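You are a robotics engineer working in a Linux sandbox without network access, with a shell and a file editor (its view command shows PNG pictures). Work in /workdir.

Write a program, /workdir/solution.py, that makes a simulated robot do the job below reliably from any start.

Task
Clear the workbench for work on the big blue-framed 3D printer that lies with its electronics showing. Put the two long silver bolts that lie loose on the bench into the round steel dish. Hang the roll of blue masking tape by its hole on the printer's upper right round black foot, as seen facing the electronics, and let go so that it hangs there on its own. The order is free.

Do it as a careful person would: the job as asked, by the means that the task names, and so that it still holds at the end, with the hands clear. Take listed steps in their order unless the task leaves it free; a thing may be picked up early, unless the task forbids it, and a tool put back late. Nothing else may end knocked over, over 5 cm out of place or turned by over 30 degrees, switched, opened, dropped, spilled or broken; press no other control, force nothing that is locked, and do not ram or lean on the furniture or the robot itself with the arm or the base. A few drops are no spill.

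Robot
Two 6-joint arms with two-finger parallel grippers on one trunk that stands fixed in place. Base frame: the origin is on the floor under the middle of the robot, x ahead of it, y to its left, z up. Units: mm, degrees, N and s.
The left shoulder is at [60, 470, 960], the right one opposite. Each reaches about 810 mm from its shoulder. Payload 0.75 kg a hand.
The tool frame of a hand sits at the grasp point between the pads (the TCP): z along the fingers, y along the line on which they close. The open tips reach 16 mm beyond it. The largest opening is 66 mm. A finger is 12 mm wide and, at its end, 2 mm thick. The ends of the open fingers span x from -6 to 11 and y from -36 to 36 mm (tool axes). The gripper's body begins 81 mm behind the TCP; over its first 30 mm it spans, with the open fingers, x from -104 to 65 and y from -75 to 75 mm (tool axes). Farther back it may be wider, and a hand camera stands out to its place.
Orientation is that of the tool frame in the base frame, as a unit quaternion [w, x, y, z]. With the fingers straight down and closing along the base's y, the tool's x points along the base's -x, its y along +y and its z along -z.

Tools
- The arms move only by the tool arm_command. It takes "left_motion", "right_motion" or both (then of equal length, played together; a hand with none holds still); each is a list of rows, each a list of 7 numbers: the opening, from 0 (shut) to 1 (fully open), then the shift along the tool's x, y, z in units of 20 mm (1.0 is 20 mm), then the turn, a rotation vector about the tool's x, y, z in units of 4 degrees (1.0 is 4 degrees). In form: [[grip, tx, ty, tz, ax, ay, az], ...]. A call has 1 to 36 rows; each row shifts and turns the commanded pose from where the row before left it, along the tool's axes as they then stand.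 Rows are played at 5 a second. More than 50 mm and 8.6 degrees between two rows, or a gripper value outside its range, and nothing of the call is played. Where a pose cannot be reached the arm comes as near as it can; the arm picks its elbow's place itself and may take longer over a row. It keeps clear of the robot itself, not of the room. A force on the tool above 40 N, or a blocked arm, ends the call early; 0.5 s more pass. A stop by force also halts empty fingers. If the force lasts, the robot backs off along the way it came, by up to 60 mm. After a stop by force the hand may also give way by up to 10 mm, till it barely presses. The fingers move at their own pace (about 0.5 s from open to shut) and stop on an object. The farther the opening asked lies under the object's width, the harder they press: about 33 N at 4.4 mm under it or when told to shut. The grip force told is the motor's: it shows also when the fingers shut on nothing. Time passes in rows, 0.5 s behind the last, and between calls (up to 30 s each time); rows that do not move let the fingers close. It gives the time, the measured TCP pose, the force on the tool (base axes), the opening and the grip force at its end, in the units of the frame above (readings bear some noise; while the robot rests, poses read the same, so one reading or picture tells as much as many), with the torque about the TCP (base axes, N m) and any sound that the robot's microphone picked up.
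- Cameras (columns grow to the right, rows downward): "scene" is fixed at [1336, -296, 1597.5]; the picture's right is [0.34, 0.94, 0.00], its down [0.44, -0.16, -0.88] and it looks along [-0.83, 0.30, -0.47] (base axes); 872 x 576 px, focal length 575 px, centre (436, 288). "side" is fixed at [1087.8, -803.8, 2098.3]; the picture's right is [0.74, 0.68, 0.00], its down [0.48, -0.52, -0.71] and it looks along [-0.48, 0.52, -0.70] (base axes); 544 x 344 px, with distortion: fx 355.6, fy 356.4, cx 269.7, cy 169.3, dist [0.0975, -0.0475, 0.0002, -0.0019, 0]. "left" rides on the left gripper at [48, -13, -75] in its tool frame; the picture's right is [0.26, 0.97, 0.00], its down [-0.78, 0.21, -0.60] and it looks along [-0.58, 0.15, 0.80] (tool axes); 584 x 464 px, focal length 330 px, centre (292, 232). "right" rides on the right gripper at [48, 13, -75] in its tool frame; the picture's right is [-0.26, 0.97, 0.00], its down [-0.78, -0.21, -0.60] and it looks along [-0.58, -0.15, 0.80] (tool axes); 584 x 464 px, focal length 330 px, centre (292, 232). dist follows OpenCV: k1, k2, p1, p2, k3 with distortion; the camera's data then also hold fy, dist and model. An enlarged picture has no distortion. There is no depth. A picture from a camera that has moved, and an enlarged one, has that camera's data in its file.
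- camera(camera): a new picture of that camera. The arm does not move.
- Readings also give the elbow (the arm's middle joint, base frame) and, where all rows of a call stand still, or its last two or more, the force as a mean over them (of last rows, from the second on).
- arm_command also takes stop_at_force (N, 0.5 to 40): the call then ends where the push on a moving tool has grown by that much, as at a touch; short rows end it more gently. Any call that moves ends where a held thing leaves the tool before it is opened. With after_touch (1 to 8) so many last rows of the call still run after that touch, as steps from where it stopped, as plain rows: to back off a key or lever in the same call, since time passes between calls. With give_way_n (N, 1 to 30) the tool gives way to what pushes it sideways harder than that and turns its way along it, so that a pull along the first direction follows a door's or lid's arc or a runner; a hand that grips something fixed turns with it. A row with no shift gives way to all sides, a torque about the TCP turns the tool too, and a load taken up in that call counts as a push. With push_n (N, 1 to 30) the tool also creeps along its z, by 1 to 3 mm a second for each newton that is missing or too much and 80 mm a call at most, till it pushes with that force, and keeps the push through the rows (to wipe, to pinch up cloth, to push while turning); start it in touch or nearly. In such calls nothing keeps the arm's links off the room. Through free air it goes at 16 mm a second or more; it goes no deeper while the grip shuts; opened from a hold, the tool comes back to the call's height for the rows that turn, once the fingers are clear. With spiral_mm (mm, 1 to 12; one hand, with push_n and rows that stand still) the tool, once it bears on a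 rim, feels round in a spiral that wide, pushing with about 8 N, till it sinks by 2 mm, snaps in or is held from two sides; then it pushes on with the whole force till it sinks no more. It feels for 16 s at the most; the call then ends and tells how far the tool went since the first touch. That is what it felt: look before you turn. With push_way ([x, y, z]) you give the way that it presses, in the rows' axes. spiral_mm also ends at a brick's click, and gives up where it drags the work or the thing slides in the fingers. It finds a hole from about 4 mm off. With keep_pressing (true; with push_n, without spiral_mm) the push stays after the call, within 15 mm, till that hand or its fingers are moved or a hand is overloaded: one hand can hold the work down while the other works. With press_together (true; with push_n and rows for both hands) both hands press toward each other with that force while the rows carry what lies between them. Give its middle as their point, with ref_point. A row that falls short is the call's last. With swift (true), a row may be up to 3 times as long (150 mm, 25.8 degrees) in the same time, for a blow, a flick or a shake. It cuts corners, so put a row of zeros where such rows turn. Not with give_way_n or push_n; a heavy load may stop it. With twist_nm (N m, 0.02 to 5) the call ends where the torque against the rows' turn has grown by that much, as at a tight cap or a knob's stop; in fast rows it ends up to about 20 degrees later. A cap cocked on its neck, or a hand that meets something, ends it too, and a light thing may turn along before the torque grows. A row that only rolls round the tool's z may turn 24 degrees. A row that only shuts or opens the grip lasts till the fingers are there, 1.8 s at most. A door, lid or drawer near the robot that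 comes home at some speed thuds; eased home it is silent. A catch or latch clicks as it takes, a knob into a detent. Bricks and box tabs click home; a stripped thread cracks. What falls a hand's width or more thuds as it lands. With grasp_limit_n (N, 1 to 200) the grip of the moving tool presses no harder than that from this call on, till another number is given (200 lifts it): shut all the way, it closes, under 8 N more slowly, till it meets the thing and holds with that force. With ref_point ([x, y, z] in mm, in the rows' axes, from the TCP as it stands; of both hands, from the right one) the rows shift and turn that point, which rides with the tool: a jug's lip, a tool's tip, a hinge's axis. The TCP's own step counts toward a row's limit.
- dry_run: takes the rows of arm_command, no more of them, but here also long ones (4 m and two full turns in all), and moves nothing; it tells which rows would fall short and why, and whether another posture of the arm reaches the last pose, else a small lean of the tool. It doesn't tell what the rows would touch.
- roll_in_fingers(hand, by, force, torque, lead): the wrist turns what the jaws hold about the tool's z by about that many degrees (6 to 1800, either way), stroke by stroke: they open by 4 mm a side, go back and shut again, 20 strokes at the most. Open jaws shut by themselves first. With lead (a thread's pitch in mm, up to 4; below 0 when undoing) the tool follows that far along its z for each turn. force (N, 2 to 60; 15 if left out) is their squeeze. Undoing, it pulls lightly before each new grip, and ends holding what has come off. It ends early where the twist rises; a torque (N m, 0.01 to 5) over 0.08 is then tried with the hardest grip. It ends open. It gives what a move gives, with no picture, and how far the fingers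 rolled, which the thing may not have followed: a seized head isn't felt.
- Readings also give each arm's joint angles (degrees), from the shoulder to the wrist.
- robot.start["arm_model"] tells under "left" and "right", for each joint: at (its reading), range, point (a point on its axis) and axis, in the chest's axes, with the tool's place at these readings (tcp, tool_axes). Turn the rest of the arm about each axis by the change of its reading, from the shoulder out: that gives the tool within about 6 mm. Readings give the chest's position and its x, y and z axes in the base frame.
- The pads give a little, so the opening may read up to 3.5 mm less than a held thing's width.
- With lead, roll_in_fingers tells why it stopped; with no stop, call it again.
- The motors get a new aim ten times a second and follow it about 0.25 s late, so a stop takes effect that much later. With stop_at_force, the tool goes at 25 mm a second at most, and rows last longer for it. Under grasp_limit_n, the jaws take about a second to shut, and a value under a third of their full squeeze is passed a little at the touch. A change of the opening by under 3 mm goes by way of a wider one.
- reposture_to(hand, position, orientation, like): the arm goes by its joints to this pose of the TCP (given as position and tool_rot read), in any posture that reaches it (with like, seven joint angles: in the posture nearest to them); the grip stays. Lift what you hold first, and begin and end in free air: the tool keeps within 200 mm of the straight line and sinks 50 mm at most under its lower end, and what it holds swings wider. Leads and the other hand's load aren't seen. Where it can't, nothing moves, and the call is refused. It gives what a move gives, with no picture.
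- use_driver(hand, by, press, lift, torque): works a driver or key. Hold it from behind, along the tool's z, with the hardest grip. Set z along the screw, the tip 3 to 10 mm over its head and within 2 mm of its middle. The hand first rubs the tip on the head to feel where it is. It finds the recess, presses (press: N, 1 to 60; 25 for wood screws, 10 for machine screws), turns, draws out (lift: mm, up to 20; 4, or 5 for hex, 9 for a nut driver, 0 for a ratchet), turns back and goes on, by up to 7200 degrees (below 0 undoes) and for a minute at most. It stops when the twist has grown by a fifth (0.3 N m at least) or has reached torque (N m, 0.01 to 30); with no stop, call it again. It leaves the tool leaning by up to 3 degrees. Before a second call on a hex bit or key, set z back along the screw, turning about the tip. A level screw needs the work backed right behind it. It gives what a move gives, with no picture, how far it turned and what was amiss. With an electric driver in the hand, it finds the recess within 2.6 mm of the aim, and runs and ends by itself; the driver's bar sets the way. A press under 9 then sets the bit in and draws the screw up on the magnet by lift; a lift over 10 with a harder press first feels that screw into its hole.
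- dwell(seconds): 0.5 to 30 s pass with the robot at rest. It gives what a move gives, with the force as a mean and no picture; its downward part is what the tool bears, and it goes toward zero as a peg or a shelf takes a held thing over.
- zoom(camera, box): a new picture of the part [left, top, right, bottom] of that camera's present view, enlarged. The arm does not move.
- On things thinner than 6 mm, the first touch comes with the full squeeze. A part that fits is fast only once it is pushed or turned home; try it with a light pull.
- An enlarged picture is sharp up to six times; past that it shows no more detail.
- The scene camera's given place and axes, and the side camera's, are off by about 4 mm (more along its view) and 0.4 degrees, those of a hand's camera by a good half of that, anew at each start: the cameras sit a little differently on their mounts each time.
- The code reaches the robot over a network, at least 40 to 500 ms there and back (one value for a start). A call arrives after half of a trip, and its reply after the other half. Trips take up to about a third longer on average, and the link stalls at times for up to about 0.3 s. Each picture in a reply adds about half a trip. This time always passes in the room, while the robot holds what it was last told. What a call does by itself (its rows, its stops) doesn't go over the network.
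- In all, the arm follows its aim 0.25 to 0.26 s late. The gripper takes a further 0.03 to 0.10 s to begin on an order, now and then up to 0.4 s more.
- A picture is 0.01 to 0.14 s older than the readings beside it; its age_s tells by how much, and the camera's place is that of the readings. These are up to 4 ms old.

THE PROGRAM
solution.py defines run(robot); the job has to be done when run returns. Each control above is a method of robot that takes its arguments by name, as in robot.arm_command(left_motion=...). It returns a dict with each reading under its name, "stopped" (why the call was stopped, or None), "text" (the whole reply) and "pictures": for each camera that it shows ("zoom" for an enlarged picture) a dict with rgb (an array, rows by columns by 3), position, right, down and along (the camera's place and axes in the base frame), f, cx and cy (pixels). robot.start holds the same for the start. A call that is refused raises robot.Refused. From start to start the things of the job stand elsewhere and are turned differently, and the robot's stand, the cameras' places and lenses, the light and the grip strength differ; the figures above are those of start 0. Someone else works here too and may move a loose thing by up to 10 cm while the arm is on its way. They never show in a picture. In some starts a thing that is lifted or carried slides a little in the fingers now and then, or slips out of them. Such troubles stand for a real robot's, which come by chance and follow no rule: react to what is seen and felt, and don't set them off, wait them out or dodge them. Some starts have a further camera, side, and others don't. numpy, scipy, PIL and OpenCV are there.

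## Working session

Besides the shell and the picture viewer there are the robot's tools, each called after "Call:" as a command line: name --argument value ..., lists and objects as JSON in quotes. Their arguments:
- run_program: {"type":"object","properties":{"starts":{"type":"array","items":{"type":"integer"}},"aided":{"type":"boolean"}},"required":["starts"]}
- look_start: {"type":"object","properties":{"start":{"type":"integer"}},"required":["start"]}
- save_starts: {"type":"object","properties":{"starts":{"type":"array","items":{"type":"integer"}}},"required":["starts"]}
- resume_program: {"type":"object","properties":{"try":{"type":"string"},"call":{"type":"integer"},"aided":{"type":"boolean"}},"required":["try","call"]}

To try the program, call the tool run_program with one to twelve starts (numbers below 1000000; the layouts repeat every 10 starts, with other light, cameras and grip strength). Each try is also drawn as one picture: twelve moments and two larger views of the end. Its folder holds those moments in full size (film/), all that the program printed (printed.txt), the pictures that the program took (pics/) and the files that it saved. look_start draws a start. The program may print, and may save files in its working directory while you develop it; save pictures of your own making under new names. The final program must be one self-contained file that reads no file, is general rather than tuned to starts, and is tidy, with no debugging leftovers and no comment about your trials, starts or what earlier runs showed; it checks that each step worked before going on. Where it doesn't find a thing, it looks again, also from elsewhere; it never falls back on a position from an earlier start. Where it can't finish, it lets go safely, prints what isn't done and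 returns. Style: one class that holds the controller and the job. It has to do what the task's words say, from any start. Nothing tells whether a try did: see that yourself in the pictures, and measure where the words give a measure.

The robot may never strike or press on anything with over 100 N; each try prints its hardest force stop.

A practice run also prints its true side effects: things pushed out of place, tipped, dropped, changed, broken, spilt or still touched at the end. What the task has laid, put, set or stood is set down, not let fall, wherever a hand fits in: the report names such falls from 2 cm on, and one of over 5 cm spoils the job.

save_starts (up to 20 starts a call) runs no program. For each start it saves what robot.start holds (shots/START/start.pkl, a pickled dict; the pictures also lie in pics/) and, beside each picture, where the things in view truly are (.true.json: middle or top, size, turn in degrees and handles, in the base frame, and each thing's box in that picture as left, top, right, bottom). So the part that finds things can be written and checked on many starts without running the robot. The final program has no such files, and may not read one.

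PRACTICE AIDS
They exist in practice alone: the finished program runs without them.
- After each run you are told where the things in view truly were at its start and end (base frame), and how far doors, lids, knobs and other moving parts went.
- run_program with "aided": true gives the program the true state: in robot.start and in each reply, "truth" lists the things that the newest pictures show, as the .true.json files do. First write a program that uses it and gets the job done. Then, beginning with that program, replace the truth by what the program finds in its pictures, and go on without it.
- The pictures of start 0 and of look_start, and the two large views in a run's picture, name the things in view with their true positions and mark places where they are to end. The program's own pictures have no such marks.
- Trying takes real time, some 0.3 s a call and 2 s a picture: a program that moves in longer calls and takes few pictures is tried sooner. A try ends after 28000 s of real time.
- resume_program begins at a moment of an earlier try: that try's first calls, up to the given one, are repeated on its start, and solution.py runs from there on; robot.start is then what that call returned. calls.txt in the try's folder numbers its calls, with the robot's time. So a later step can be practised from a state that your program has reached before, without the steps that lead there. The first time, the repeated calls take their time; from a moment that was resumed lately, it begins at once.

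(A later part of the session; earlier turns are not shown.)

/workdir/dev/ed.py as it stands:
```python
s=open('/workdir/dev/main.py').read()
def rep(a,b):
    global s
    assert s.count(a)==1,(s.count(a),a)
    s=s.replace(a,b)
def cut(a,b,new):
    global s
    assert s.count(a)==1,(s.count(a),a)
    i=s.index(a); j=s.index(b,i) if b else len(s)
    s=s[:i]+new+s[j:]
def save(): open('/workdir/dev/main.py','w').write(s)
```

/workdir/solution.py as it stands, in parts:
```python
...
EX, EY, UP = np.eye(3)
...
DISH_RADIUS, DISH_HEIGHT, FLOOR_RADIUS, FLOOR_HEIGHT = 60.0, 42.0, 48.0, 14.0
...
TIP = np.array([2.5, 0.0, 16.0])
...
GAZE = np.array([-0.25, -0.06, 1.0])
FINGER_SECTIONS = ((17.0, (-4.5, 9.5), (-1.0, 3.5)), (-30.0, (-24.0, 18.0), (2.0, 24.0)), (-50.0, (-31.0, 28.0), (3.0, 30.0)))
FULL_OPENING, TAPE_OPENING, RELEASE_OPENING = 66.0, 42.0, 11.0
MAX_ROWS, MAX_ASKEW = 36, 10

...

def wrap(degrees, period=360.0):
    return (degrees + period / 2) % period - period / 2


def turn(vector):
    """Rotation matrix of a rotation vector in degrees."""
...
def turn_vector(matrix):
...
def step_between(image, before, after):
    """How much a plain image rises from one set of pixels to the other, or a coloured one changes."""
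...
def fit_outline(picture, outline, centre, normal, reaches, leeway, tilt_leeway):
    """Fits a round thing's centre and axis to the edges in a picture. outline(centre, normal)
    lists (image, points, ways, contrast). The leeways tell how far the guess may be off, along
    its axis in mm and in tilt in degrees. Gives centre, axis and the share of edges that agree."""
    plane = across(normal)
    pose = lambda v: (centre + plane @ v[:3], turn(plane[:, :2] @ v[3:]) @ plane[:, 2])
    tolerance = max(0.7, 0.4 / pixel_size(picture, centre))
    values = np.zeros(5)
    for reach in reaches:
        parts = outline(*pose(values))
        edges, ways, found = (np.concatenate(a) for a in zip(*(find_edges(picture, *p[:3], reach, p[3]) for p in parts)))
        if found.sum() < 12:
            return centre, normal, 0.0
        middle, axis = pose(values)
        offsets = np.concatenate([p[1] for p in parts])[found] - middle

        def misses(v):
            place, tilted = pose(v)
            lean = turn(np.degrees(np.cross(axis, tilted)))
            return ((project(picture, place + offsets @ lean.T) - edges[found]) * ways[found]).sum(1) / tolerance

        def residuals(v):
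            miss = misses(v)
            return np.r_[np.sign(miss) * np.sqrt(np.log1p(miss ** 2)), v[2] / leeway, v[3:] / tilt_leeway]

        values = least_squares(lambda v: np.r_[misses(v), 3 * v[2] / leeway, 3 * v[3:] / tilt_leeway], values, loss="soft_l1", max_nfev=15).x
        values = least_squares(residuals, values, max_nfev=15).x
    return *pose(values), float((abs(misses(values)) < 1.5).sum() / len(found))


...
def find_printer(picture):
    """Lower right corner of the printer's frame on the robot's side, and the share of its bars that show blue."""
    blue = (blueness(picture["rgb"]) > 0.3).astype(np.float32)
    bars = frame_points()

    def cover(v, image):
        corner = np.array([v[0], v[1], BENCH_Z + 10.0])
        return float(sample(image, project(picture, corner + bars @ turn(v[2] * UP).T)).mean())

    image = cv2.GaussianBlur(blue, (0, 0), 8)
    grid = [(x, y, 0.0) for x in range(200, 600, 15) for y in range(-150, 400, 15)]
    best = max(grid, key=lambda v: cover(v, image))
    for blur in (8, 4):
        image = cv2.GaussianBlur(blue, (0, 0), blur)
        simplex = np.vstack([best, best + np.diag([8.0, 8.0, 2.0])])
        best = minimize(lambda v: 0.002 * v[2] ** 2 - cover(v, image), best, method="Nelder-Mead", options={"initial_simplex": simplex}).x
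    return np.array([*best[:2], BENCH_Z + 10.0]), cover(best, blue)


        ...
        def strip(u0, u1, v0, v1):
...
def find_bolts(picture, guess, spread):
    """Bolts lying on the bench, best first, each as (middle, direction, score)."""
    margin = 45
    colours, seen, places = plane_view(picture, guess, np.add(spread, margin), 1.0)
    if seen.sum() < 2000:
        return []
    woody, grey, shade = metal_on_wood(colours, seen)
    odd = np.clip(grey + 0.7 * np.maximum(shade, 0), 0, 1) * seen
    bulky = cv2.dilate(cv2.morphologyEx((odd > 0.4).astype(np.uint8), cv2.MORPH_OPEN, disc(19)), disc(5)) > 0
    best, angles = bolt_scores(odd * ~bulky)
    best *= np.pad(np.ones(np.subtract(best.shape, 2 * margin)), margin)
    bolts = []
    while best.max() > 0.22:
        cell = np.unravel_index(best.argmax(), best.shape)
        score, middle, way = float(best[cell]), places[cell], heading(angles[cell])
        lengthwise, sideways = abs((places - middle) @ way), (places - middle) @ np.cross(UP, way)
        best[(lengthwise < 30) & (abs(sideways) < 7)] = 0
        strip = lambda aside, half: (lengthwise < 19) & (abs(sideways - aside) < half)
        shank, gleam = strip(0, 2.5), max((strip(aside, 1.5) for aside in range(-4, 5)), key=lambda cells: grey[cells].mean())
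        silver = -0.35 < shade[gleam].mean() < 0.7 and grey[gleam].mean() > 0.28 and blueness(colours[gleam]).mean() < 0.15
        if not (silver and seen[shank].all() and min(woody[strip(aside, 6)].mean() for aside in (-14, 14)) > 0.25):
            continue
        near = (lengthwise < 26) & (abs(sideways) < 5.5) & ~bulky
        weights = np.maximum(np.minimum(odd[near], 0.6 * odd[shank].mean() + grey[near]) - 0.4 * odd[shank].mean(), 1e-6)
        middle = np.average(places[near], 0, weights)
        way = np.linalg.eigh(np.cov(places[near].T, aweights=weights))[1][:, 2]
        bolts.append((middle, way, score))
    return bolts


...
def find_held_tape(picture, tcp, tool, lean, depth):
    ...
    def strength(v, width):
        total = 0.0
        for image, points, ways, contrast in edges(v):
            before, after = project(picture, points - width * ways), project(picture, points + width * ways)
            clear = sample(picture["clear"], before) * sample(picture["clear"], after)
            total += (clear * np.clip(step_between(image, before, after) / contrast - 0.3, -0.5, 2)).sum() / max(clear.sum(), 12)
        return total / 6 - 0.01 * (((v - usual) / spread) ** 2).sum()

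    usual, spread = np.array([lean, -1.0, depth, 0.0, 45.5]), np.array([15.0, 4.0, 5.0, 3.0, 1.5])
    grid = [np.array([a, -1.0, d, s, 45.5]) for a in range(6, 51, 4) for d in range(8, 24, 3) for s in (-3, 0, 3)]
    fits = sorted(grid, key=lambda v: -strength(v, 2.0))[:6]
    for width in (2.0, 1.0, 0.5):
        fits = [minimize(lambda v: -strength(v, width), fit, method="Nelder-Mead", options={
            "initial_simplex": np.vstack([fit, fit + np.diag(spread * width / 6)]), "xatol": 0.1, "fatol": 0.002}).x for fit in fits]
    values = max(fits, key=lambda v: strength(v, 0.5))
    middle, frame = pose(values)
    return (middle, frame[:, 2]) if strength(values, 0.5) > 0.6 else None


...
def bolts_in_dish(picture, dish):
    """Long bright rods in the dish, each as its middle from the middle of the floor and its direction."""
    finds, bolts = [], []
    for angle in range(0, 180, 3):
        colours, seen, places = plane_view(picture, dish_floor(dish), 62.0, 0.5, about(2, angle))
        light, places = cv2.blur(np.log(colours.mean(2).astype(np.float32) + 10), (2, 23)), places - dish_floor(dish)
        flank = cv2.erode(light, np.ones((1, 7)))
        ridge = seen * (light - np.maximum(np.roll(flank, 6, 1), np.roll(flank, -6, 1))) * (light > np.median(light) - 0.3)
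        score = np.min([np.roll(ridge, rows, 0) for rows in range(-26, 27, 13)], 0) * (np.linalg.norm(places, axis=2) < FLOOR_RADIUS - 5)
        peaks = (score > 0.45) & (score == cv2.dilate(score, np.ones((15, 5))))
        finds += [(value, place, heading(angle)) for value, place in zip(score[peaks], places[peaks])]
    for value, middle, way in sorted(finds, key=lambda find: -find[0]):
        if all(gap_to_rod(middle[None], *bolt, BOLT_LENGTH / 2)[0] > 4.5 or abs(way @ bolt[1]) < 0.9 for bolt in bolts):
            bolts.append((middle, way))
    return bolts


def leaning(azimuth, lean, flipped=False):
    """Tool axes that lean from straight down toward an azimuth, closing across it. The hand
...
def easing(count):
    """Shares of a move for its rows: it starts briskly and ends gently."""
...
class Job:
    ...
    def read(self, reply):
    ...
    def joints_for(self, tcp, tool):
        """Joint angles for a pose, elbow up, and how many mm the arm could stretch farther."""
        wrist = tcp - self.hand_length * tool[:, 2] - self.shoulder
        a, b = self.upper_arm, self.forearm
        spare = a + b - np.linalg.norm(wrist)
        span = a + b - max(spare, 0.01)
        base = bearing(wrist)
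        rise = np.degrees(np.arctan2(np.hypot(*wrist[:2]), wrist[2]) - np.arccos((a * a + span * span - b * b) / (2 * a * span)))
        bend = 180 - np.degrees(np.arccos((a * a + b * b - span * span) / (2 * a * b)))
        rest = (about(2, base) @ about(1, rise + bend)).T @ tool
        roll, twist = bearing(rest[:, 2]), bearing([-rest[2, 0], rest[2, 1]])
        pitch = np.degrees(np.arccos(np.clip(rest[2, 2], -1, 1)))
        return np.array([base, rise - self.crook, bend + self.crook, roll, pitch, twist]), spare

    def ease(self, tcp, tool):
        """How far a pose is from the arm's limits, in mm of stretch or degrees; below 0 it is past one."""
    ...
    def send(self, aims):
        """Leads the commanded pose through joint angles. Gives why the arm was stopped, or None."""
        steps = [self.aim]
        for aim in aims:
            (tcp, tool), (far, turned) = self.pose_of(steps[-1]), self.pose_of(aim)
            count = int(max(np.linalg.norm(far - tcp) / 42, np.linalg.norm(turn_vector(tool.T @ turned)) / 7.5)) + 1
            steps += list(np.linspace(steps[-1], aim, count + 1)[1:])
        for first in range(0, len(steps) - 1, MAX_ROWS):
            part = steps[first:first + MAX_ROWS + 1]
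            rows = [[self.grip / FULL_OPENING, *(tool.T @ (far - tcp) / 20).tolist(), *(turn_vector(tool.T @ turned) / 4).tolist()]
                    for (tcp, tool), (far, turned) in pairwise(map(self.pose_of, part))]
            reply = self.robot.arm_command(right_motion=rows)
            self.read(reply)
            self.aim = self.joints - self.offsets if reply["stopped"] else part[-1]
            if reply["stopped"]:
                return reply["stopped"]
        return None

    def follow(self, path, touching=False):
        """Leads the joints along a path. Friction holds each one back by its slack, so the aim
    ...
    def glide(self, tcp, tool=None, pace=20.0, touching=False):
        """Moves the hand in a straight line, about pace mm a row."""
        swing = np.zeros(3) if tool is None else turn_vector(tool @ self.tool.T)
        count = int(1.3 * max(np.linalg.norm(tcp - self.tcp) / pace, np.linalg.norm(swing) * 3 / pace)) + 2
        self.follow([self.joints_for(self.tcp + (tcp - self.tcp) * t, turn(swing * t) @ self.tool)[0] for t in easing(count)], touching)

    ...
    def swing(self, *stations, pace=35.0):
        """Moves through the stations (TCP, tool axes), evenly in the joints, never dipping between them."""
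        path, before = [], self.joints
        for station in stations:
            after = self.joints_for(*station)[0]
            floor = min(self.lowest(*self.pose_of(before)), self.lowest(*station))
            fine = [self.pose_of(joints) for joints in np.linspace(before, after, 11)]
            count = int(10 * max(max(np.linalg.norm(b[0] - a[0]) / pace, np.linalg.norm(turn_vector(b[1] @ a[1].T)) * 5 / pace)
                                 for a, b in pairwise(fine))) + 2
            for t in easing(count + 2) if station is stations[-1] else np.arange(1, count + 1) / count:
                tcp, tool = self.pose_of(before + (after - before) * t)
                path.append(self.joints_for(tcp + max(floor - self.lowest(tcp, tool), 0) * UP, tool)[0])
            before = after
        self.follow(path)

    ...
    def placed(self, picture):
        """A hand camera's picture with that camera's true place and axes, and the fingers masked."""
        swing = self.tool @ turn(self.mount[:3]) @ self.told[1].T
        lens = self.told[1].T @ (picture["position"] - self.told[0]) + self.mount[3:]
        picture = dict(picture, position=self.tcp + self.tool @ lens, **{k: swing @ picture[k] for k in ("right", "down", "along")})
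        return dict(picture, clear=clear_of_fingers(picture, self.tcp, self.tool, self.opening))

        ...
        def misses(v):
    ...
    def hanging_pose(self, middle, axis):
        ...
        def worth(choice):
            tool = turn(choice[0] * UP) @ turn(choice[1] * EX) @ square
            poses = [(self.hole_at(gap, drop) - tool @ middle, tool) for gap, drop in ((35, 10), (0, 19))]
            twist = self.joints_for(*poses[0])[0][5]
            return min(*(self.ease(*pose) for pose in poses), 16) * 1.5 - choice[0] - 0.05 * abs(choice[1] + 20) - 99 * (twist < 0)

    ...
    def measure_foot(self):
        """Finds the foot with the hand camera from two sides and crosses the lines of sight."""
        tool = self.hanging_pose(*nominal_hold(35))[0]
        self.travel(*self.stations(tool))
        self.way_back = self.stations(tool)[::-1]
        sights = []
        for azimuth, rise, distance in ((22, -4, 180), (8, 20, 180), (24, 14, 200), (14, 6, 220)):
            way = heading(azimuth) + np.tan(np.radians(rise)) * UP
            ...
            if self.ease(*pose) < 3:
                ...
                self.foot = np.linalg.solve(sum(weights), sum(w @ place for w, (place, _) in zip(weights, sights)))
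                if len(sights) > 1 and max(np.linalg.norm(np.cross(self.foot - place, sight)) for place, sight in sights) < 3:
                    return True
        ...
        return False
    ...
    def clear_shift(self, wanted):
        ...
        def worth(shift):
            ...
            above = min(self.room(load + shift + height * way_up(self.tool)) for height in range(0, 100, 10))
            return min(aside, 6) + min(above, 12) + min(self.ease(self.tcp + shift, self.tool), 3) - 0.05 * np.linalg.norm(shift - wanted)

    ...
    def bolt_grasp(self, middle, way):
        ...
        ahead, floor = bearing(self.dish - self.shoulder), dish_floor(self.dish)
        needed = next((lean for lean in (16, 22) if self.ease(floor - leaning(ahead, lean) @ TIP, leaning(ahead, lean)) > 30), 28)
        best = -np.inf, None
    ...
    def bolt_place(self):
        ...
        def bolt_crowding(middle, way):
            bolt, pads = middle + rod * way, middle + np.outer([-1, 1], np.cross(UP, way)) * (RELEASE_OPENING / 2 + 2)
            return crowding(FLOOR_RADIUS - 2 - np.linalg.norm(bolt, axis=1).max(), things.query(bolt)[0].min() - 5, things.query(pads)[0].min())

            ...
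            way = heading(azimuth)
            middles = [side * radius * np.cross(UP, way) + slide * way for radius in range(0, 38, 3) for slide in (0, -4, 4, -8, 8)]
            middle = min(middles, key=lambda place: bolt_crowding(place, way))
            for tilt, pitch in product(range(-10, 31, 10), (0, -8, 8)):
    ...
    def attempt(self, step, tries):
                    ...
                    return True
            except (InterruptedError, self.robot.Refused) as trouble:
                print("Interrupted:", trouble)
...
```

```bash
cd /workdir; python3 - <<'PY'
exec(open('/workdir/dev/ed.py').read())
rep('''def wrap(degrees, period=360.0):
    return (degrees + period / 2) % period - period / 2


''','')
rep('''FINGER_SECTIONS = ((17.0, (-4.5, 9.5), (-1.0, 3.5)), (-30.0, (-24.0, 18.0), (2.0, 24.0)), (-50.0, (-31.0, 28.0), (3.0, 30.0)))''',
'''FINGER_SECTIONS = ((17.0, (-4.5, 9.5), (-1.0, 3.5)),
                   (-30.0, (-24.0, 18.0), (2.0, 24.0)),
                   (-50.0, (-31.0, 28.0), (3.0, 30.0)))''')
rep('''        values = least_squares(lambda v: np.r_[misses(v), 3 * v[2] / leeway, 3 * v[3:] / tilt_leeway], values, loss="soft_l1", max_nfev=15).x''',
'''        values = least_squares(lambda v: np.r_[misses(v), 3 * v[2] / leeway, 3 * v[3:] / tilt_leeway], values,
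                               loss="soft_l1", max_nfev=15).x''')
rep('''        best = minimize(lambda v: 0.002 * v[2] ** 2 - cover(v, image), best, method="Nelder-Mead", options={"initial_simplex": simplex}).x''',
'''        best = minimize(lambda v: 0.002 * v[2] ** 2 - cover(v, image), best, method="Nelder-Mead",
                        options={"initial_simplex": simplex}).x''')
rep('''        shank, gleam = strip(0, 2.5), max((strip(aside, 1.5) for aside in range(-4, 5)), key=lambda cells: grey[cells].mean())''',
'''        shank = strip(0, 2.5)
        gleam = max((strip(aside, 1.5) for aside in range(-4, 5)), key=lambda cells: grey[cells].mean())''')
rep('''            total += (clear * np.clip(step_between(image, before, after) / contrast - 0.3, -0.5, 2)).sum() / max(clear.sum(), 12)''',
'''            rise = np.clip(step_between(image, before, after) / contrast - 0.3, -0.5, 2)
            total += (clear * rise).sum() / max(clear.sum(), 12)''')
rep('''        fits = [minimize(lambda v: -strength(v, width), fit, method="Nelder-Mead", options={
            "initial_simplex": np.vstack([fit, fit + np.diag(spread * width / 6)]), "xatol": 0.1, "fatol": 0.002}).x for fit in fits]''',
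'''        steps = np.vstack([np.zeros(5), np.diag(spread * width / 6)])
        fits = [minimize(lambda v: -strength(v, width), fit, method="Nelder-Mead",
                         options={"initial_simplex": fit + steps, "xatol": 0.1, "fatol": 0.002}).x for fit in fits]''')
rep('''        score = np.min([np.roll(ridge, rows, 0) for rows in range(-26, 27, 13)], 0) * (np.linalg.norm(places, axis=2) < FLOOR_RADIUS - 5)''',
'''        on_floor = np.linalg.norm(places, axis=2) < FLOOR_RADIUS - 5
        score = np.min([np.roll(ridge, rows, 0) for rows in range(-26, 27, 13)], 0) * on_floor''')
rep('''        rise = np.degrees(np.arctan2(np.hypot(*wrist[:2]), wrist[2]) - np.arccos((a * a + span * span - b * b) / (2 * a * span)))''',
'''        slant = np.arctan2(np.hypot(*wrist[:2]), wrist[2])
        rise = np.degrees(slant - np.arccos((a * a + span * span - b * b) / (2 * a * span)))''')
rep('''            rows = [[self.grip / FULL_OPENING, *(tool.T @ (far - tcp) / 20).tolist(), *(turn_vector(tool.T @ turned) / 4).tolist()]''',
'''            rows = [np.r_[self.grip / FULL_OPENING, tool.T @ (far - tcp) / 20, turn_vector(tool.T @ turned) / 4].tolist()''')
rep('''        self.follow([self.joints_for(self.tcp + (tcp - self.tcp) * t, turn(swing * t) @ self.tool)[0] for t in easing(count)], touching)''',
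'''        path = [self.joints_for(self.tcp + (tcp - self.tcp) * t, turn(swing * t) @ self.tool)[0] for t in easing(count)]
        self.follow(path, touching)''')
rep('''            count = int(10 * max(max(np.linalg.norm(b[0] - a[0]) / pace, np.linalg.norm(turn_vector(b[1] @ a[1].T)) * 5 / pace)
                                 for a, b in pairwise(fine))) + 2''',
'''            count = int(10 / pace * max(max(np.linalg.norm(b[0] - a[0]), np.linalg.norm(turn_vector(b[1] @ a[1].T)) * 5)
                                        for a, b in pairwise(fine))) + 2''')
rep('''        picture = dict(picture, position=self.tcp + self.tool @ lens, **{k: swing @ picture[k] for k in ("right", "down", "along")})''',
'''        true_axes = {name: swing @ picture[name] for name in ("right", "down", "along")}
        picture = dict(picture, position=self.tcp + self.tool @ lens, **true_axes)''')
rep('''            return min(*(self.ease(*pose) for pose in poses), 16) * 1.5 - choice[0] - 0.05 * abs(choice[1] + 20) - 99 * (twist < 0)''',
'''            ease = min(*(self.ease(*pose) for pose in poses), 16)
            return 1.5 * ease - choice[0] - 0.05 * abs(choice[1] + 20) - 99 * (twist < 0)''')
rep('''                if len(sights) > 1 and max(np.linalg.norm(np.cross(self.foot - place, sight)) for place, sight in sights) < 3:''',
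'''                miss = max(np.linalg.norm(np.cross(self.foot - place, sight)) for place, sight in sights)
                if len(sights) > 1 and miss < 3:''')
rep('''            return min(aside, 6) + min(above, 12) + min(self.ease(self.tcp + shift, self.tool), 3) - 0.05 * np.linalg.norm(shift - wanted)''',
'''            ease = self.ease(self.tcp + shift, self.tool)
            return min(aside, 6) + min(above, 12) + min(ease, 3) - 0.05 * np.linalg.norm(shift - wanted)''')
rep('''        needed = next((lean for lean in (16, 22) if self.ease(floor - leaning(ahead, lean) @ TIP, leaning(ahead, lean)) > 30), 28)''',
'''        reaches = lambda tool: self.ease(floor - tool @ TIP, tool) > 30
        needed = next((lean for lean in (16, 22) if reaches(leaning(ahead, lean))), 28)''')
rep('''            return crowding(FLOOR_RADIUS - 2 - np.linalg.norm(bolt, axis=1).max(), things.query(bolt)[0].min() - 5, things.query(pads)[0].min())''',
'''            to_wall = FLOOR_RADIUS - 2 - np.linalg.norm(bolt, axis=1).max()
            return crowding(to_wall, things.query(bolt)[0].min() - 5, things.query(pads)[0].min())''')
rep('''            middles = [side * radius * np.cross(UP, way) + slide * way for radius in range(0, 38, 3) for slide in (0, -4, 4, -8, 8)]''',
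'''            middles = [side * radius * np.cross(UP, way) + slide * way
                       for radius in range(0, 38, 3) for slide in (0, -4, 4, -8, 8)]''')
save()
PY
dev/final.sh; awk 'length>125 {print NR": "length": "$0}' solution.py; python3 -m pyflakes solution.py 2>&1 | head
```

```text
once: ['__init__'] False False 1245 lines; long: []
python3.13: No module named pyflakes
```

```bash
cd /workdir; python3 - <<'PY'
exec(open('/workdir/dev/ed.py').read())
rep('except (InterruptedError, self.robot.Refused) as trouble:','except (InterruptedError, ValueError, self.robot.Refused) as trouble:')
save()
PY
dev/final.sh; cp solution.py dev/final_v1.py
```

```text
once: ['__init__'] False False 1245 lines; long: []
```

Call:
run_program --starts '[1000,1001,1002,1003,1004,1005,1006,1007,1008,1009]'

```text
start 1000: the program ran to its end; ended at 221 s after 123 calls; force stops 0; side effects: none; picture: runs/018_start1000/film.png
truly, at the start (base frame, mm): 40 mm M5 bolt middle [569.0, -456.0, 849.0], turned 25.0 degrees; bolt dish middle [610.0, -280.0, 866.0], turned -90.0 degrees; 40 mm M5 bolt middle [384.0, -249.0, 849.0], turned 63.0 degrees; masking tape middle [570.0, -100.0, 857.0], turned -90.0 degrees; belt end middle [519.0, 576.0, 1266.0], turned to 0.0 degrees (shut 0.0, open 85.0); jumper bag middle [393.0, 683.0, 848.0], turned -90.0 degrees; hex driver middle [527.0, 692.0, 856.0], turned 10.0 degrees; precision screwdriver middle [471.0, 635.0, 853.0], turned -39.0 degrees; belt end middle [519.0, 585.0, 909.0], turned to 0.0 degrees (shut 0.0, open 85.0); hex driver middle [652.0, 725.0, 855.0], turned -4.0 degrees
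truly, at the end (base frame, mm): 40 mm M5 bolt middle [645.0, -280.0, 863.0], turned 91.0 degrees; bolt dish middle [609.0, -280.0, 866.0], turned -90.0 degrees; 40 mm M5 bolt middle [616.0, -316.0, 863.0], turned 11.0 degrees; masking tape middle [286.0, 92.0, 1261.0], turned -96.0 degrees; belt end middle [519.0, 576.0, 1266.0], turned to 0.0 degrees (shut 0.0, open 85.0); jumper bag middle [393.0, 683.0, 848.0], turned -90.0 degrees; hex driver middle [527.0, 692.0, 856.0], turned 10.0 degrees; precision screwdriver middle [471.0, 635.0, 853.0], turned -39.0 degrees; belt end middle [519.0, 585.0, 909.0], turned to 0.0 degrees (shut 0.0, open 85.0); hex driver middle [652.0, 725.0, 855.0], turned -4.0 degrees
truly, parts that move: belt end turns from 0 (shut) to 85 (open) degrees: 0 at the start, 0 to 0 on the way, 0 at the end; belt end turns from 0 (shut) to 85 (open) degrees: 0 at the start, 0 to 0 on the way, 0 at the end; belt end turns from 0 (shut) to 85 (open) degrees: -0 at the start, -0 to -0 on the way, -0 at the end; belt end turns from 0 (shut) to 85 (open) degrees: -0 at the start, -0 to -0 on the way, -0 at the end; belt end turns from 0 (shut) to 85 (open) degrees: -0 at the start, -0 to -0 on the way, 0 at the end; bit case lid turns from 0 (shut) to 163 (open) degrees: 163 at the start, 163 to 163 on the way, 163 at the end; upper right motor pulley turns from 0 (shut) to 360 (open) degrees: -0 at the start, -0 to -0 on the way, 0 at the end; printer power switch turns from -11 (shut) to 11 (open) degrees: -11 at the start, -11 to -11 on the way, -11 at the end
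Done: both bolts lie in the dish and the tape hangs on the foot.

start 1001: the program ran to its end; ended at 348 s after 159 calls; force stops 0; side effects: none; picture: runs/018_start1001/film.png
truly, at the start (base frame, mm): 40 mm M5 bolt middle [456.0, -329.0, 849.0], turned 104.0 degrees; bolt dish middle [610.0, -230.0, 866.0], turned -90.0 degrees; 40 mm M5 bolt middle [443.0, -224.0, 849.0], turned -67.0 degrees; masking tape middle [570.0, -50.0, 857.0], turned -90.0 degrees; belt end middle [519.0, 626.0, 1266.0], turned to 0.0 degrees (shut 0.0, open 85.0); jumper bag middle [393.0, 733.0, 848.0], turned -90.0 degrees; belt end middle [519.0, 635.0, 909.0], turned to 0.0 degrees (shut 0.0, open 85.0); precision screwdriver middle [471.0, 685.0, 853.0], turned -39.0 degrees; hex driver middle [527.0, 742.0, 856.0], turned 10.0 degrees; hex driver middle [652.0, 775.0, 855.0], turned -4.0 degrees; 3D printer middle [531.0, 350.0, 1066.0], turned -90.0 degrees
truly, at the end (base frame, mm): 40 mm M5 bolt middle [647.0, -230.0, 863.0], turned 90.0 degrees; bolt dish middle [610.0, -230.0, 866.0], turned -90.0 degrees; 40 mm M5 bolt middle [613.0, -267.0, 862.0], turned -169.0 degrees; masking tape middle [283.0, 142.0, 1261.0], turned -93.0 degrees; belt end middle [519.0, 626.0, 1266.0], turned to 0.0 degrees (shut 0.0, open 85.0); jumper bag middle [393.0, 733.0, 848.0], turned -90.0 degrees; belt end middle [519.0, 635.0, 909.0], turned to 0.0 degrees (shut 0.0, open 85.0); precision screwdriver middle [471.0, 685.0, 853.0], turned -39.0 degrees; hex driver middle [527.0, 742.0, 856.0], turned 10.0 degrees; hex driver middle [652.0, 775.0, 855.0], turned -4.0 degrees; 3D printer middle [531.0, 350.0, 1066.0], turned -90.0 degrees
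truly, parts that move: belt end turns from 0 (shut) to 85 (open) degrees: 0 at the start, 0 to 0 on the way, 0 at the end; belt end turns from 0 (shut) to 85 (open) degrees: 0 at the start, 0 to 0 on the way, 0 at the end; belt end turns from 0 (shut) to 85 (open) degrees: -0 at the start, -0 to -0 on the way, -0 at the end; belt end turns from 0 (shut) to 85 (open) degrees: -0 at the start, -0 to -0 on the way, -0 at the end; belt end turns from 0 (shut) to 85 (open) degrees: 0 at the start, 0 to 0 on the way, 0 at the end; upper right motor pulley turns from 0 (shut) to 360 (open) degrees: -0 at the start, -0 to -0 on the way, 0 at the end; printer power switch turns from -11 (shut) to 11 (open) degrees: -11 at the start, -11 to -11 on the way, -11 at the end; tweezers leg turns from 0 (shut) to 4 (open) degrees: -0 at the start, -0 to -0 on the way, -0 at the end
Interrupted: stopped in row 9 (right hand): the held thing left the tool; the commanded pose is now the measured one
Done: both bolts lie in the dish and the tape hangs on the foot.

start 1002: the program ran to its end; ended at 232 s after 123 calls; force stops 1, the hardest at 40 N; side effects: none; picture: runs/018_start1002/film.png
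truly, at the start (base frame, mm): 40 mm M5 bolt middle [579.0, -413.0, 849.0], turned -117.0 degrees; bolt dish middle [610.0, -280.0, 866.0], turned -90.0 degrees; 40 mm M5 bolt middle [385.0, -239.0, 849.0], turned 175.0 degrees; masking tape middle [570.0, -100.0, 857.0], turned -90.0 degrees; rubber foot middle [288.0, 508.0, 1281.0], turned -90.0 degrees; jumper bag middle [393.0, 683.0, 848.0], turned -90.0 degrees; hex driver middle [527.0, 692.0, 856.0], turned 10.0 degrees; precision screwdriver middle [471.0, 635.0, 853.0], turned -39.0 degrees; hex driver middle [652.0, 725.0, 855.0], turned -4.0 degrees
truly, at the end (base frame, mm): 40 mm M5 bolt middle [646.0, -286.0, 863.0], turned -90.0 degrees; bolt dish middle [609.0, -280.0, 866.0], turned -91.0 degrees; 40 mm M5 bolt middle [604.0, -315.0, 862.0], turned 178.0 degrees; masking tape middle [287.0, 92.0, 1262.0], turned -95.0 degrees; rubber foot middle [288.0, 508.0, 1281.0], turned -90.0 degrees; jumper bag middle [393.0, 683.0, 848.0], turned -90.0 degrees; hex driver middle [527.0, 692.0, 856.0], turned 10.0 degrees; precision screwdriver middle [471.0, 635.0, 853.0], turned -39.0 degrees; hex driver middle [652.0, 725.0, 855.0], turned -4.0 degrees; 20 mm M5 bolt middle [588.0, -292.0, 863.0], turned -103.0 degrees
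truly, parts that move: belt end turns from 0 (shut) to 85 (open) degrees: -0 at the start, -0 to -0 on the way, -0 at the end; tweezers leg turns from 0 (shut) to 4 (open) degrees: -0 at the start, -0 to -0 on the way, -0 at the end; bit case lid turns from 0 (shut) to 163 (open) degrees: 163 at the start, 163 to 163 on the way, 163 at the end; belt end turns from 0 (shut) to 85 (open) degrees: -0 at the start, -0 to -0 on the way, -0 at the end; belt end turns from 0 (shut) to 85 (open) degrees: -0 at the start, -0 to -0 on the way, -0 at the end; upper right motor pulley turns from 0 (shut) to 360 (open) degrees: -0 at the start, -0 to -0 on the way, -0 at the end; printer power switch turns from -11 (shut) to 11 (open) degrees: -11 at the start, -11 to -11 on the way, -11 at the end; print head slides from -160 (shut) to 110 (open) mm: 0 at the start, 0 to 0 on the way, 0 at the end
Done: both bolts lie in the dish and the tape hangs on the foot.

start 1003: the program ran to its end; ended at 241 s after 125 calls; force stops 0; side effects: none; picture: runs/018_start1003/film.png
truly, at the start (base frame, mm): 40 mm M5 bolt middle [539.0, -350.0, 849.0], turned 150.0 degrees; bolt dish middle [610.0, -230.0, 866.0], turned -90.0 degrees; 40 mm M5 bolt middle [401.0, -176.0, 849.0], turned -49.0 degrees; masking tape middle [570.0, -50.0, 857.0], turned -90.0 degrees; jumper bag middle [393.0, 733.0, 848.0], turned -90.0 degrees; belt end middle [519.0, 635.0, 909.0], turned to 0.0 degrees (shut 0.0, open 85.0); precision screwdriver middle [471.0, 685.0, 853.0], turned -39.0 degrees; hex driver middle [527.0, 742.0, 856.0], turned 10.0 degrees; hex driver middle [652.0, 775.0, 855.0], turned -4.0 degrees
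truly, at the end (base frame, mm): 40 mm M5 bolt middle [615.0, -265.0, 863.0], turned -170.0 degrees; bolt dish middle [610.0, -229.0, 866.0], turned -90.0 degrees; 40 mm M5 bolt middle [646.0, -229.0, 863.0], turned 91.0 degrees; masking tape middle [287.0, 142.0, 1262.0], turned -95.0 degrees; jumper bag middle [393.0, 733.0, 848.0], turned -90.0 degrees; belt end middle [519.0, 635.0, 909.0], turned to 0.0 degrees (shut 0.0, open 85.0); precision screwdriver middle [471.0, 685.0, 853.0], turned -39.0 degrees; hex driver middle [527.0, 742.0, 856.0], turned 10.0 degrees; hex driver middle [652.0, 775.0, 855.0], turned -4.0 degrees
truly, parts that move: belt end turns from 0 (shut) to 85 (open) degrees: 0 at the start, 0 to 0 on the way, 0 at the end; belt end turns from 0 (shut) to 85 (open) degrees: -0 at the start, -0 to -0 on the way, -0 at the end; belt end turns from 0 (shut) to 85 (open) degrees: -0 at the start, -0 to -0 on the way, -0 at the end; belt end turns from 0 (shut) to 85 (open) degrees: 0 at the start, 0 to 0 on the way, 0 at the end; tweezers leg turns from 0 (shut) to 4 (open) degrees: -0 at the start, -0 to -0 on the way, -0 at the end; upper right motor pulley turns from 0 (shut) to 360 (open) degrees: -0 at the start, -0 to -0 on the way, -0 at the end; printer power switch turns from -11 (shut) to 11 (open) degrees: -11 at the start, -11 to -11 on the way, -11 at the end; bit case lid turns from 0 (shut) to 163 (open) degrees: 163 at the start, 163 to 163 on the way, 163 at the end
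Done: both bolts lie in the dish and the tape hangs on the foot.

start 1004: the program ran to its end; ended at 256 s after 122 calls; force stops 0; side effects: none; picture: runs/018_start1004/film.png
truly, at the start (base frame, mm): 40 mm M5 bolt middle [420.0, -283.0, 849.0], turned 86.0 degrees; bolt dish middle [610.0, -230.0, 866.0], turned -90.0 degrees; 40 mm M5 bolt middle [458.0, -166.0, 849.0], turned -132.0 degrees; masking tape middle [570.0, -50.0, 857.0], turned -90.0 degrees; rubber foot middle [288.0, 558.0, 1281.0], turned -90.0 degrees; jumper bag middle [393.0, 733.0, 848.0], turned -90.0 degrees; precision screwdriver middle [471.0, 685.0, 853.0], turned -39.0 degrees; hex driver middle [527.0, 742.0, 856.0], turned 10.0 degrees; rubber foot middle [288.0, 558.0, 868.0], turned -90.0 degrees; hex driver middle [652.0, 775.0, 855.0], turned -4.0 degrees
truly, at the end (base frame, mm): 40 mm M5 bolt middle [645.0, -231.0, 862.0], turned 90.0 degrees; bolt dish middle [610.0, -230.0, 866.0], turned -90.0 degrees; 40 mm M5 bolt middle [613.0, -268.0, 863.0], turned -168.0 degrees; masking tape middle [287.0, 142.0, 1262.0], turned -95.0 degrees; rubber foot middle [288.0, 558.0, 1281.0], turned -90.0 degrees; jumper bag middle [393.0, 733.0, 848.0], turned -90.0 degrees; precision screwdriver middle [471.0, 685.0, 853.0], turned -39.0 degrees; hex driver middle [527.0, 742.0, 856.0], turned 10.0 degrees; rubber foot middle [288.0, 558.0, 868.0], turned -90.0 degrees; hex driver middle [652.0, 775.0, 855.0], turned -4.0 degrees
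truly, parts that move: belt end turns from 0 (shut) to 85 (open) degrees: -0 at the start, -0 to -0 on the way, -0 at the end; belt end turns from 0 (shut) to 85 (open) degrees: -0 at the start, -0 to -0 on the way, -0 at the end; belt end turns from 0 (shut) to 85 (open) degrees: -0 at the start, -0 to -0 on the way, -0 at the end; tweezers leg turns from 0 (shut) to 4 (open) degrees: -0 at the start, -0 to -0 on the way, -0 at the end; upper right motor pulley turns from 0 (shut) to 360 (open) degrees: -0 at the start, -0 to -0 on the way, -0 at the end; printer power switch turns from -11 (shut) to 11 (open) degrees: -11 at the start, -11 to -11 on the way, -11 at the end; bit case lid turns from 0 (shut) to 163 (open) degrees: 163 at the start, 163 to 163 on the way, 163 at the end
Done: both bolts lie in the dish and the tape hangs on the foot.

start 1005: the program ran to its end; ended at 233 s after 122 calls; force stops 1, the hardest at 40 N; side effects: none; picture: runs/018_start1005/film.png
truly, at the start (base frame, mm): 40 mm M5 bolt middle [475.0, -329.0, 849.0], turned 76.0 degrees; bolt dish middle [660.0, -280.0, 866.0], turned -90.0 degrees; 40 mm M5 bolt middle [480.0, -294.0, 849.0], turned -140.0 degrees; masking tape middle [620.0, -100.0, 857.0], turned -90.0 degrees; belt end middle [571.0, 585.0, 909.0], turned to 0.0 degrees (shut 0.0, open 85.0); precision screwdriver middle [521.0, 635.0, 853.0], turned -39.0 degrees; jumper bag middle [443.0, 683.0, 848.0], turned -90.0 degrees; hex driver middle [577.0, 692.0, 856.0], turned 10.0 degrees; rubber foot middle [339.0, 509.0, 868.0], turned -90.0 degrees; belt end middle [571.0, 576.0, 1266.0], turned to 0.0 degrees (shut 0.0, open 85.0); lower left motor pulley middle [378.0,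 461.0, 854.0], turned to -0.0 degrees (shut 0.0, open 360.0); heater fuse middle [389.0, 389.0, 1144.0], turned -90.0 degrees; terminal cover middle [386.0, 379.0, 1156.0], turned -90.0 degrees; board fuse middle [389.0, 371.0, 1144.0], turned -90.0 degrees; stepper driver middle [385.0, 346.0, 1046.0], turned -90.0 degrees; stepper driver middle [385.0, 346.0, 1062.0], turned -90.0 degrees
truly, at the end (base frame, mm): 40 mm M5 bolt middle [697.0, -282.0, 862.0], turned 91.0 degrees; bolt dish middle [660.0, -280.0, 866.0], turned -90.0 degrees; 40 mm M5 bolt middle [664.0, -319.0, 862.0], turned -173.0 degrees; masking tape middle [337.0, 93.0, 1261.0], turned -97.0 degrees; belt end middle [571.0, 585.0, 909.0], turned to 0.0 degrees (shut 0.0, open 85.0); precision screwdriver middle [521.0, 635.0, 853.0], turned -39.0 degrees; jumper bag middle [443.0, 683.0, 848.0], turned -90.0 degrees; hex driver middle [577.0, 692.0, 856.0], turned 10.0 degrees; rubber foot middle [339.0, 509.0, 868.0], turned -90.0 degrees; belt end middle [571.0, 576.0, 1266.0], turned to 0.0 degrees (shut 0.0, open 85.0); lower left motor pulley middle [378.0, 461.0, 854.0], turned to -0.0 degrees (shut 0.0, open 360.0); heater fuse middle [389.0, 389.0, 1144.0], turned -90.0 degrees; terminal cover middle [386.0, 379.0, 1156.0], turned -90.0 degrees; board fuse middle [389.0, 371.0, 1144.0], turned -90.0 degrees; stepper driver middle [385.0, 346.0, 1046.0], turned -90.0 degrees; stepper driver middle [385.0, 346.0, 1062.0], turned -90.0 degrees
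truly, parts that move: belt end turns from 0 (shut) to 85 (open) degrees: 0 at the start, 0 to 0 on the way, 0 at the end; belt end turns from 0 (shut) to 85 (open) degrees: 0 at the start, 0 to 0 on the way, 0 at the end; lower left motor pulley turns from 0 (shut) to 360 (open) degrees: -0 at the start, -0 to -0 on the way, -0 at the end; belt end turns from 0 (shut) to 85 (open) degrees: -0 at the start, -0 to -0 on the way, -0 at the end; belt end turns from 0 (shut) to 85 (open) degrees: 0 at the start, 0 to 0 on the way, 0 at the end; belt end turns from 0 (shut) to 85 (open) degrees: -0 at the start, -0 to -0 on the way, -0 at the end; printer power switch turns from -11 (shut) to 11 (open) degrees: -11 at the start, -11 to -11 on the way, -11 at the end; upper right motor pulley turns from 0 (shut) to 360 (open) degrees: -0 at the start, -0 to -0 on the way, -0 at the end
Done: both bolts lie in the dish and the tape hangs on the foot.

start 1006: the program ran to its end; ended at 332 s after 143 calls; force stops 0; side effects: none; picture: runs/018_start1006/film.png
truly, at the start (base frame, mm): 40 mm M5 bolt middle [514.0, -337.0, 849.0], turned -112.0 degrees; bolt dish middle [610.0, -230.0, 866.0], turned -90.0 degrees; 40 mm M5 bolt middle [368.0, -238.0, 849.0], turned 3.0 degrees; masking tape middle [570.0, -50.0, 857.0], turned -90.0 degrees; jumper bag middle [393.0, 733.0, 848.0], turned -90.0 degrees; precision screwdriver middle [471.0, 685.0, 853.0], turned -39.0 degrees; hex driver middle [527.0, 742.0, 856.0], turned 10.0 degrees; hex driver middle [652.0, 775.0, 855.0], turned -4.0 degrees
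truly, at the end (base frame, mm): 40 mm M5 bolt middle [644.0, -237.0, 862.0], turned -88.0 degrees; bolt dish middle [610.0, -230.0, 866.0], turned -90.0 degrees; 40 mm M5 bolt middle [611.0, -265.0, 862.0], turned -2.0 degrees; masking tape middle [286.0, 141.0, 1262.0], turned -93.0 degrees; jumper bag middle [393.0, 733.0, 848.0], turned -90.0 degrees; precision screwdriver middle [471.0, 685.0, 853.0], turned -39.0 degrees; hex driver middle [527.0, 742.0, 856.0], turned 10.0 degrees; hex driver middle [652.0, 775.0, 855.0], turned -4.0 degrees
truly, parts that move: belt end turns from 0 (shut) to 85 (open) degrees: -0 at the start, -0 to -0 on the way, -0 at the end; belt end turns from 0 (shut) to 85 (open) degrees: -0 at the start, -0 to -0 on the way, -0 at the end; belt end turns from 0 (shut) to 85 (open) degrees: -0 at the start, -0 to -0 on the way, -0 at the end; tweezers leg turns from 0 (shut) to 4 (open) degrees: -0 at the start, -0 to -0 on the way, -0 at the end; upper right motor pulley turns from 0 (shut) to 360 (open) degrees: -0 at the start, -0 to -0 on the way, 0 at the end; printer power switch turns from -11 (shut) to 11 (open) degrees: -11 at the start, -11 to -11 on the way, -11 at the end; bit case lid turns from 0 (shut) to 163 (open) degrees: 163 at the start, 163 to 163 on the way, 163 at the end; print head slides from -160 (shut) to 110 (open) mm: 0 at the start, 0 to 0 on the way, 0 at the end
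Interrupted: stopped in row 4 (right hand): the held thing left the tool; the commanded pose is now the measured one
Done: both bolts lie in the dish and the tape hangs on the foot.

start 1007: the program ran to its end; ended at 263 s after 127 calls; force stops 0; side effects: none; picture: runs/018_start1007/film.png
truly, at the start (base frame, mm): 40 mm M5 bolt middle [487.0, -319.0, 849.0], turned 179.0 degrees; bolt dish middle [660.0, -180.0, 866.0], turned -90.0 degrees; 40 mm M5 bolt middle [450.0, -211.0, 849.0], turned 40.0 degrees; masking tape middle [620.0, 0.0, 857.0], turned -90.0 degrees; rubber foot middle [338.0, 608.0, 1281.0], turned -90.0 degrees; jumper bag middle [443.0, 783.0, 848.0], turned -90.0 degrees; belt end middle [569.0, 685.0, 909.0], turned to 0.0 degrees (shut 0.0, open 85.0); precision screwdriver middle [521.0, 735.0, 853.0], turned -39.0 degrees; hex driver middle [577.0, 792.0, 856.0], turned 10.0 degrees; 3D printer middle [581.0, 400.0, 1066.0], turned -90.0 degrees; hex driver middle [702.0, 825.0, 855.0], turned -4.0 degrees
truly, at the end (base frame, mm): 40 mm M5 bolt middle [694.0, -188.0, 863.0], turned -86.0 degrees; bolt dish middle [657.0, -184.0, 866.0], turned -86.0 degrees; 40 mm M5 bolt middle [666.0, -220.0, 863.0], turned 15.0 degrees; masking tape middle [336.0, 191.0, 1261.0], turned -90.0 degrees; rubber foot middle [338.0, 608.0, 1281.0], turned -90.0 degrees; jumper bag middle [443.0, 783.0, 848.0], turned -90.0 degrees; belt end middle [569.0, 685.0, 909.0], turned to 0.0 degrees (shut 0.0, open 85.0); precision screwdriver middle [521.0, 735.0, 853.0], turned -39.0 degrees; hex driver middle [577.0, 792.0, 856.0], turned 10.0 degrees; 3D printer middle [581.0, 400.0, 1066.0], turned -90.0 degrees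; hex driver middle [702.0, 825.0, 855.0], turned -4.0 degrees
truly, parts that move: belt end turns from 0 (shut) to 85 (open) degrees: 0 at the start, 0 to 0 on the way, 0 at the end; belt end turns from 0 (shut) to 85 (open) degrees: -0 at the start, -0 to -0 on the way, -0 at the end; belt end turns from 0 (shut) to 85 (open) degrees: -0 at the start, -0 to -0 on the way, -0 at the end; belt end turns from 0 (shut) to 85 (open) degrees: 0 at the start, 0 to 0 on the way, 0 at the end; upper right motor pulley turns from 0 (shut) to 360 (open) degrees: -0 at the start, -0 to -0 on the way, -0 at the end; printer power switch turns from -11 (shut) to 11 (open) degrees: -11 at the start, -11 to -11 on the way, -11 at the end; tweezers leg turns from 0 (shut) to 4 (open) degrees: -0 at the start, -0 to -0 on the way, -0 at the end; bit case lid turns from 0 (shut) to 163 (open) degrees: 163 at the start, 163 to 163 on the way, 163 at the end
Done: both bolts lie in the dish and the tape hangs on the foot.

start 1008: the program ran to its end; ended at 248 s after 122 calls; force stops 0; side effects: none; picture: runs/018_start1008/film.png
truly, at the start (base frame, mm): 40 mm M5 bolt middle [490.0, -424.0, 849.0], turned -52.0 degrees; bolt dish middle [610.0, -230.0, 866.0], turned -90.0 degrees; 40 mm M5 bolt middle [407.0, -138.0, 849.0], turned 116.0 degrees; masking tape middle [570.0, -50.0, 857.0], turned -90.0 degrees; belt end middle [519.0, 626.0, 1266.0], turned to 0.0 degrees (shut 0.0, open 85.0); rubber foot middle [288.0, 558.0, 1281.0], turned -90.0 degrees; jumper bag middle [393.0, 733.0, 848.0], turned -90.0 degrees; belt end middle [519.0, 635.0, 909.0], turned to 0.0 degrees (shut 0.0, open 85.0); precision screwdriver middle [471.0,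 685.0, 853.0], turned -39.0 degrees; hex driver middle [527.0, 742.0, 856.0], turned 10.0 degrees; rubber foot middle [288.0, 558.0, 868.0], turned -90.0 degrees; hex driver middle [652.0, 775.0, 855.0], turned -4.0 degrees; stepper driver middle [334.0, 396.0, 1139.0], turned -90.0 degrees; stepper driver middle [334.0, 396.0, 1123.0], turned -90.0 degrees; stepper driver middle [334.0, 396.0, 1108.0], turned -90.0 degrees; stepper driver middle [334.0, 396.0, 1092.0], turned -90.0 degrees
truly, at the end (base frame, mm): 40 mm M5 bolt middle [645.0, -230.0, 863.0], turned 91.0 degrees; bolt dish middle [610.0, -230.0, 866.0], turned -90.0 degrees; 40 mm M5 bolt middle [609.0, -267.0, 863.0], turned 1.0 degrees; masking tape middle [287.0, 141.0, 1262.0], turned -95.0 degrees; belt end middle [519.0, 626.0, 1266.0], turned to 0.0 degrees (shut 0.0, open 85.0); rubber foot middle [288.0, 558.0, 1281.0], turned -90.0 degrees; jumper bag middle [393.0, 733.0, 848.0], turned -90.0 degrees; belt end middle [519.0, 635.0, 909.0], turned to 0.0 degrees (shut 0.0, open 85.0); precision screwdriver middle [471.0, 685.0, 853.0], turned -39.0 degrees; hex driver middle [527.0, 742.0, 856.0], turned 10.0 degrees; rubber foot middle [288.0, 558.0, 868.0], turned -90.0 degrees; hex driver middle [652.0, 775.0, 855.0], turned -4.0 degrees; stepper driver middle [334.0, 396.0, 1139.0], turned -90.0 degrees; stepper driver middle [334.0, 396.0, 1123.0], turned -90.0 degrees; stepper driver middle [334.0, 396.0, 1108.0], turned -90.0 degrees; stepper driver middle [334.0, 396.0, 1092.0], turned -90.0 degrees
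truly, parts that move: belt end turns from 0 (shut) to 85 (open) degrees: 0 at the start, 0 to 0 on the way, 0 at the end; belt end turns from 0 (shut) to 85 (open) degrees: 0 at the start, 0 to 0 on the way, 0 at the end; belt end turns from 0 (shut) to 85 (open) degrees: -0 at the start, -0 to -0 on the way, -0 at the end; belt end turns from 0 (shut) to 85 (open) degrees: -0 at the start, -0 to -0 on the way, -0 at the end; belt end turns from 0 (shut) to 85 (open) degrees: 0 at the start, 0 to 0 on the way, 0 at the end; printer power switch turns from -11 (shut) to 11 (open) degrees: -11 at the start, -11 to -11 on the way, -11 at the end; upper right motor pulley turns from 0 (shut) to 360 (open) degrees: -0 at the start, -0 to -0 on the way, -0 at the end; tweezers leg turns from 0 (shut) to 4 (open) degrees: -0 at the start, -0 to -0 on the way, -0 at the end
Done: both bolts lie in the dish and the tape hangs on the foot.

start 1009: the program ran to its end; ended at 232 s after 123 calls; force stops 0; side effects: none; picture: runs/018_start1009/film.png
truly, at the start (base frame, mm): 40 mm M5 bolt middle [544.0, -355.0, 849.0], turned 175.0 degrees; bolt dish middle [610.0, -230.0, 866.0], turned -90.0 degrees; 40 mm M5 bolt middle [517.0, -309.0, 849.0], turned 65.0 degrees; masking tape middle [570.0, -50.0, 857.0], turned -90.0 degrees; belt end middle [519.0, 626.0, 1266.0], turned to 0.0 degrees (shut 0.0, open 85.0); rubber foot middle [288.0, 558.0, 1281.0], turned -90.0 degrees; jumper bag middle [393.0, 733.0, 848.0], turned -90.0 degrees; precision screwdriver middle [471.0, 685.0, 853.0], turned -39.0 degrees; hex driver middle [527.0, 742.0, 856.0], turned 10.0 degrees; terminal cover middle [335.0, 428.0, 1156.0], turned -90.0 degrees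; rubber foot middle [288.0, 558.0, 868.0], turned -90.0 degrees; hex driver middle [652.0, 775.0, 855.0], turned -4.0 degrees; stepper driver middle [334.0, 396.0, 1139.0], turned -90.0 degrees; stepper driver middle [334.0, 396.0, 1123.0], turned -90.0 degrees; stepper driver middle [334.0, 396.0, 1108.0], turned -90.0 degrees; stepper driver middle [334.0, 396.0, 1092.0], turned -90.0 degrees
truly, at the end (base frame, mm): 40 mm M5 bolt middle [607.0, -269.0, 863.0], turned 178.0 degrees; bolt dish middle [610.0, -230.0, 866.0], turned -90.0 degrees; 40 mm M5 bolt middle [644.0, -236.0, 862.0], turned 91.0 degrees; masking tape middle [284.0, 142.0, 1261.0], turned -95.0 degrees; belt end middle [519.0, 626.0, 1266.0], turned to 0.0 degrees (shut 0.0, open 85.0); rubber foot middle [288.0, 558.0, 1281.0], turned -90.0 degrees; jumper bag middle [393.0, 733.0, 848.0], turned -90.0 degrees; precision screwdriver middle [471.0, 685.0, 853.0], turned -39.0 degrees; hex driver middle [527.0, 742.0, 856.0], turned 10.0 degrees; terminal cover middle [335.0, 428.0, 1156.0], turned -90.0 degrees; rubber foot middle [288.0, 558.0, 868.0], turned -90.0 degrees; hex driver middle [652.0, 775.0, 855.0], turned -4.0 degrees; stepper driver middle [334.0, 396.0, 1139.0], turned -90.0 degrees; stepper driver middle [334.0, 396.0, 1123.0], turned -90.0 degrees; stepper driver middle [334.0, 396.0, 1108.0], turned -90.0 degrees; stepper driver middle [334.0, 396.0, 1092.0], turned -90.0 degrees
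truly, parts that move: belt end turns from 0 (shut) to 85 (open) degrees: 0 at the start, 0 to 0 on the way, 0 at the end; belt end turns from 0 (shut) to 85 (open) degrees: -0 at the start, -0 to -0 on the way, -0 at the end; belt end turns from 0 (shut) to 85 (open) degrees: 0 at the start, 0 to 0 on the way, 0 at the end; belt end turns from 0 (shut) to 85 (open) degrees: -0 at the start, -0 to -0 on the way, -0 at the end; printer power switch turns from -11 (shut) to 11 (open) degrees: -11 at the start, -11 to -11 on the way, -11 at the end; upper right motor pulley turns from 0 (shut) to 360 (open) degrees: -0 at the start, -0 to -0 on the way, 0 at the end; tweezers leg turns from 0 (shut) to 4 (open) degrees: -0 at the start, -0 to -0 on the way, -0 at the end; wireless antenna turns from 0 (shut) to 90 (open) degrees: 0 at the start, 0 to 0 on the way, 0 at the end
Done: both bolts lie in the dish and the tape hangs on the foot.
```

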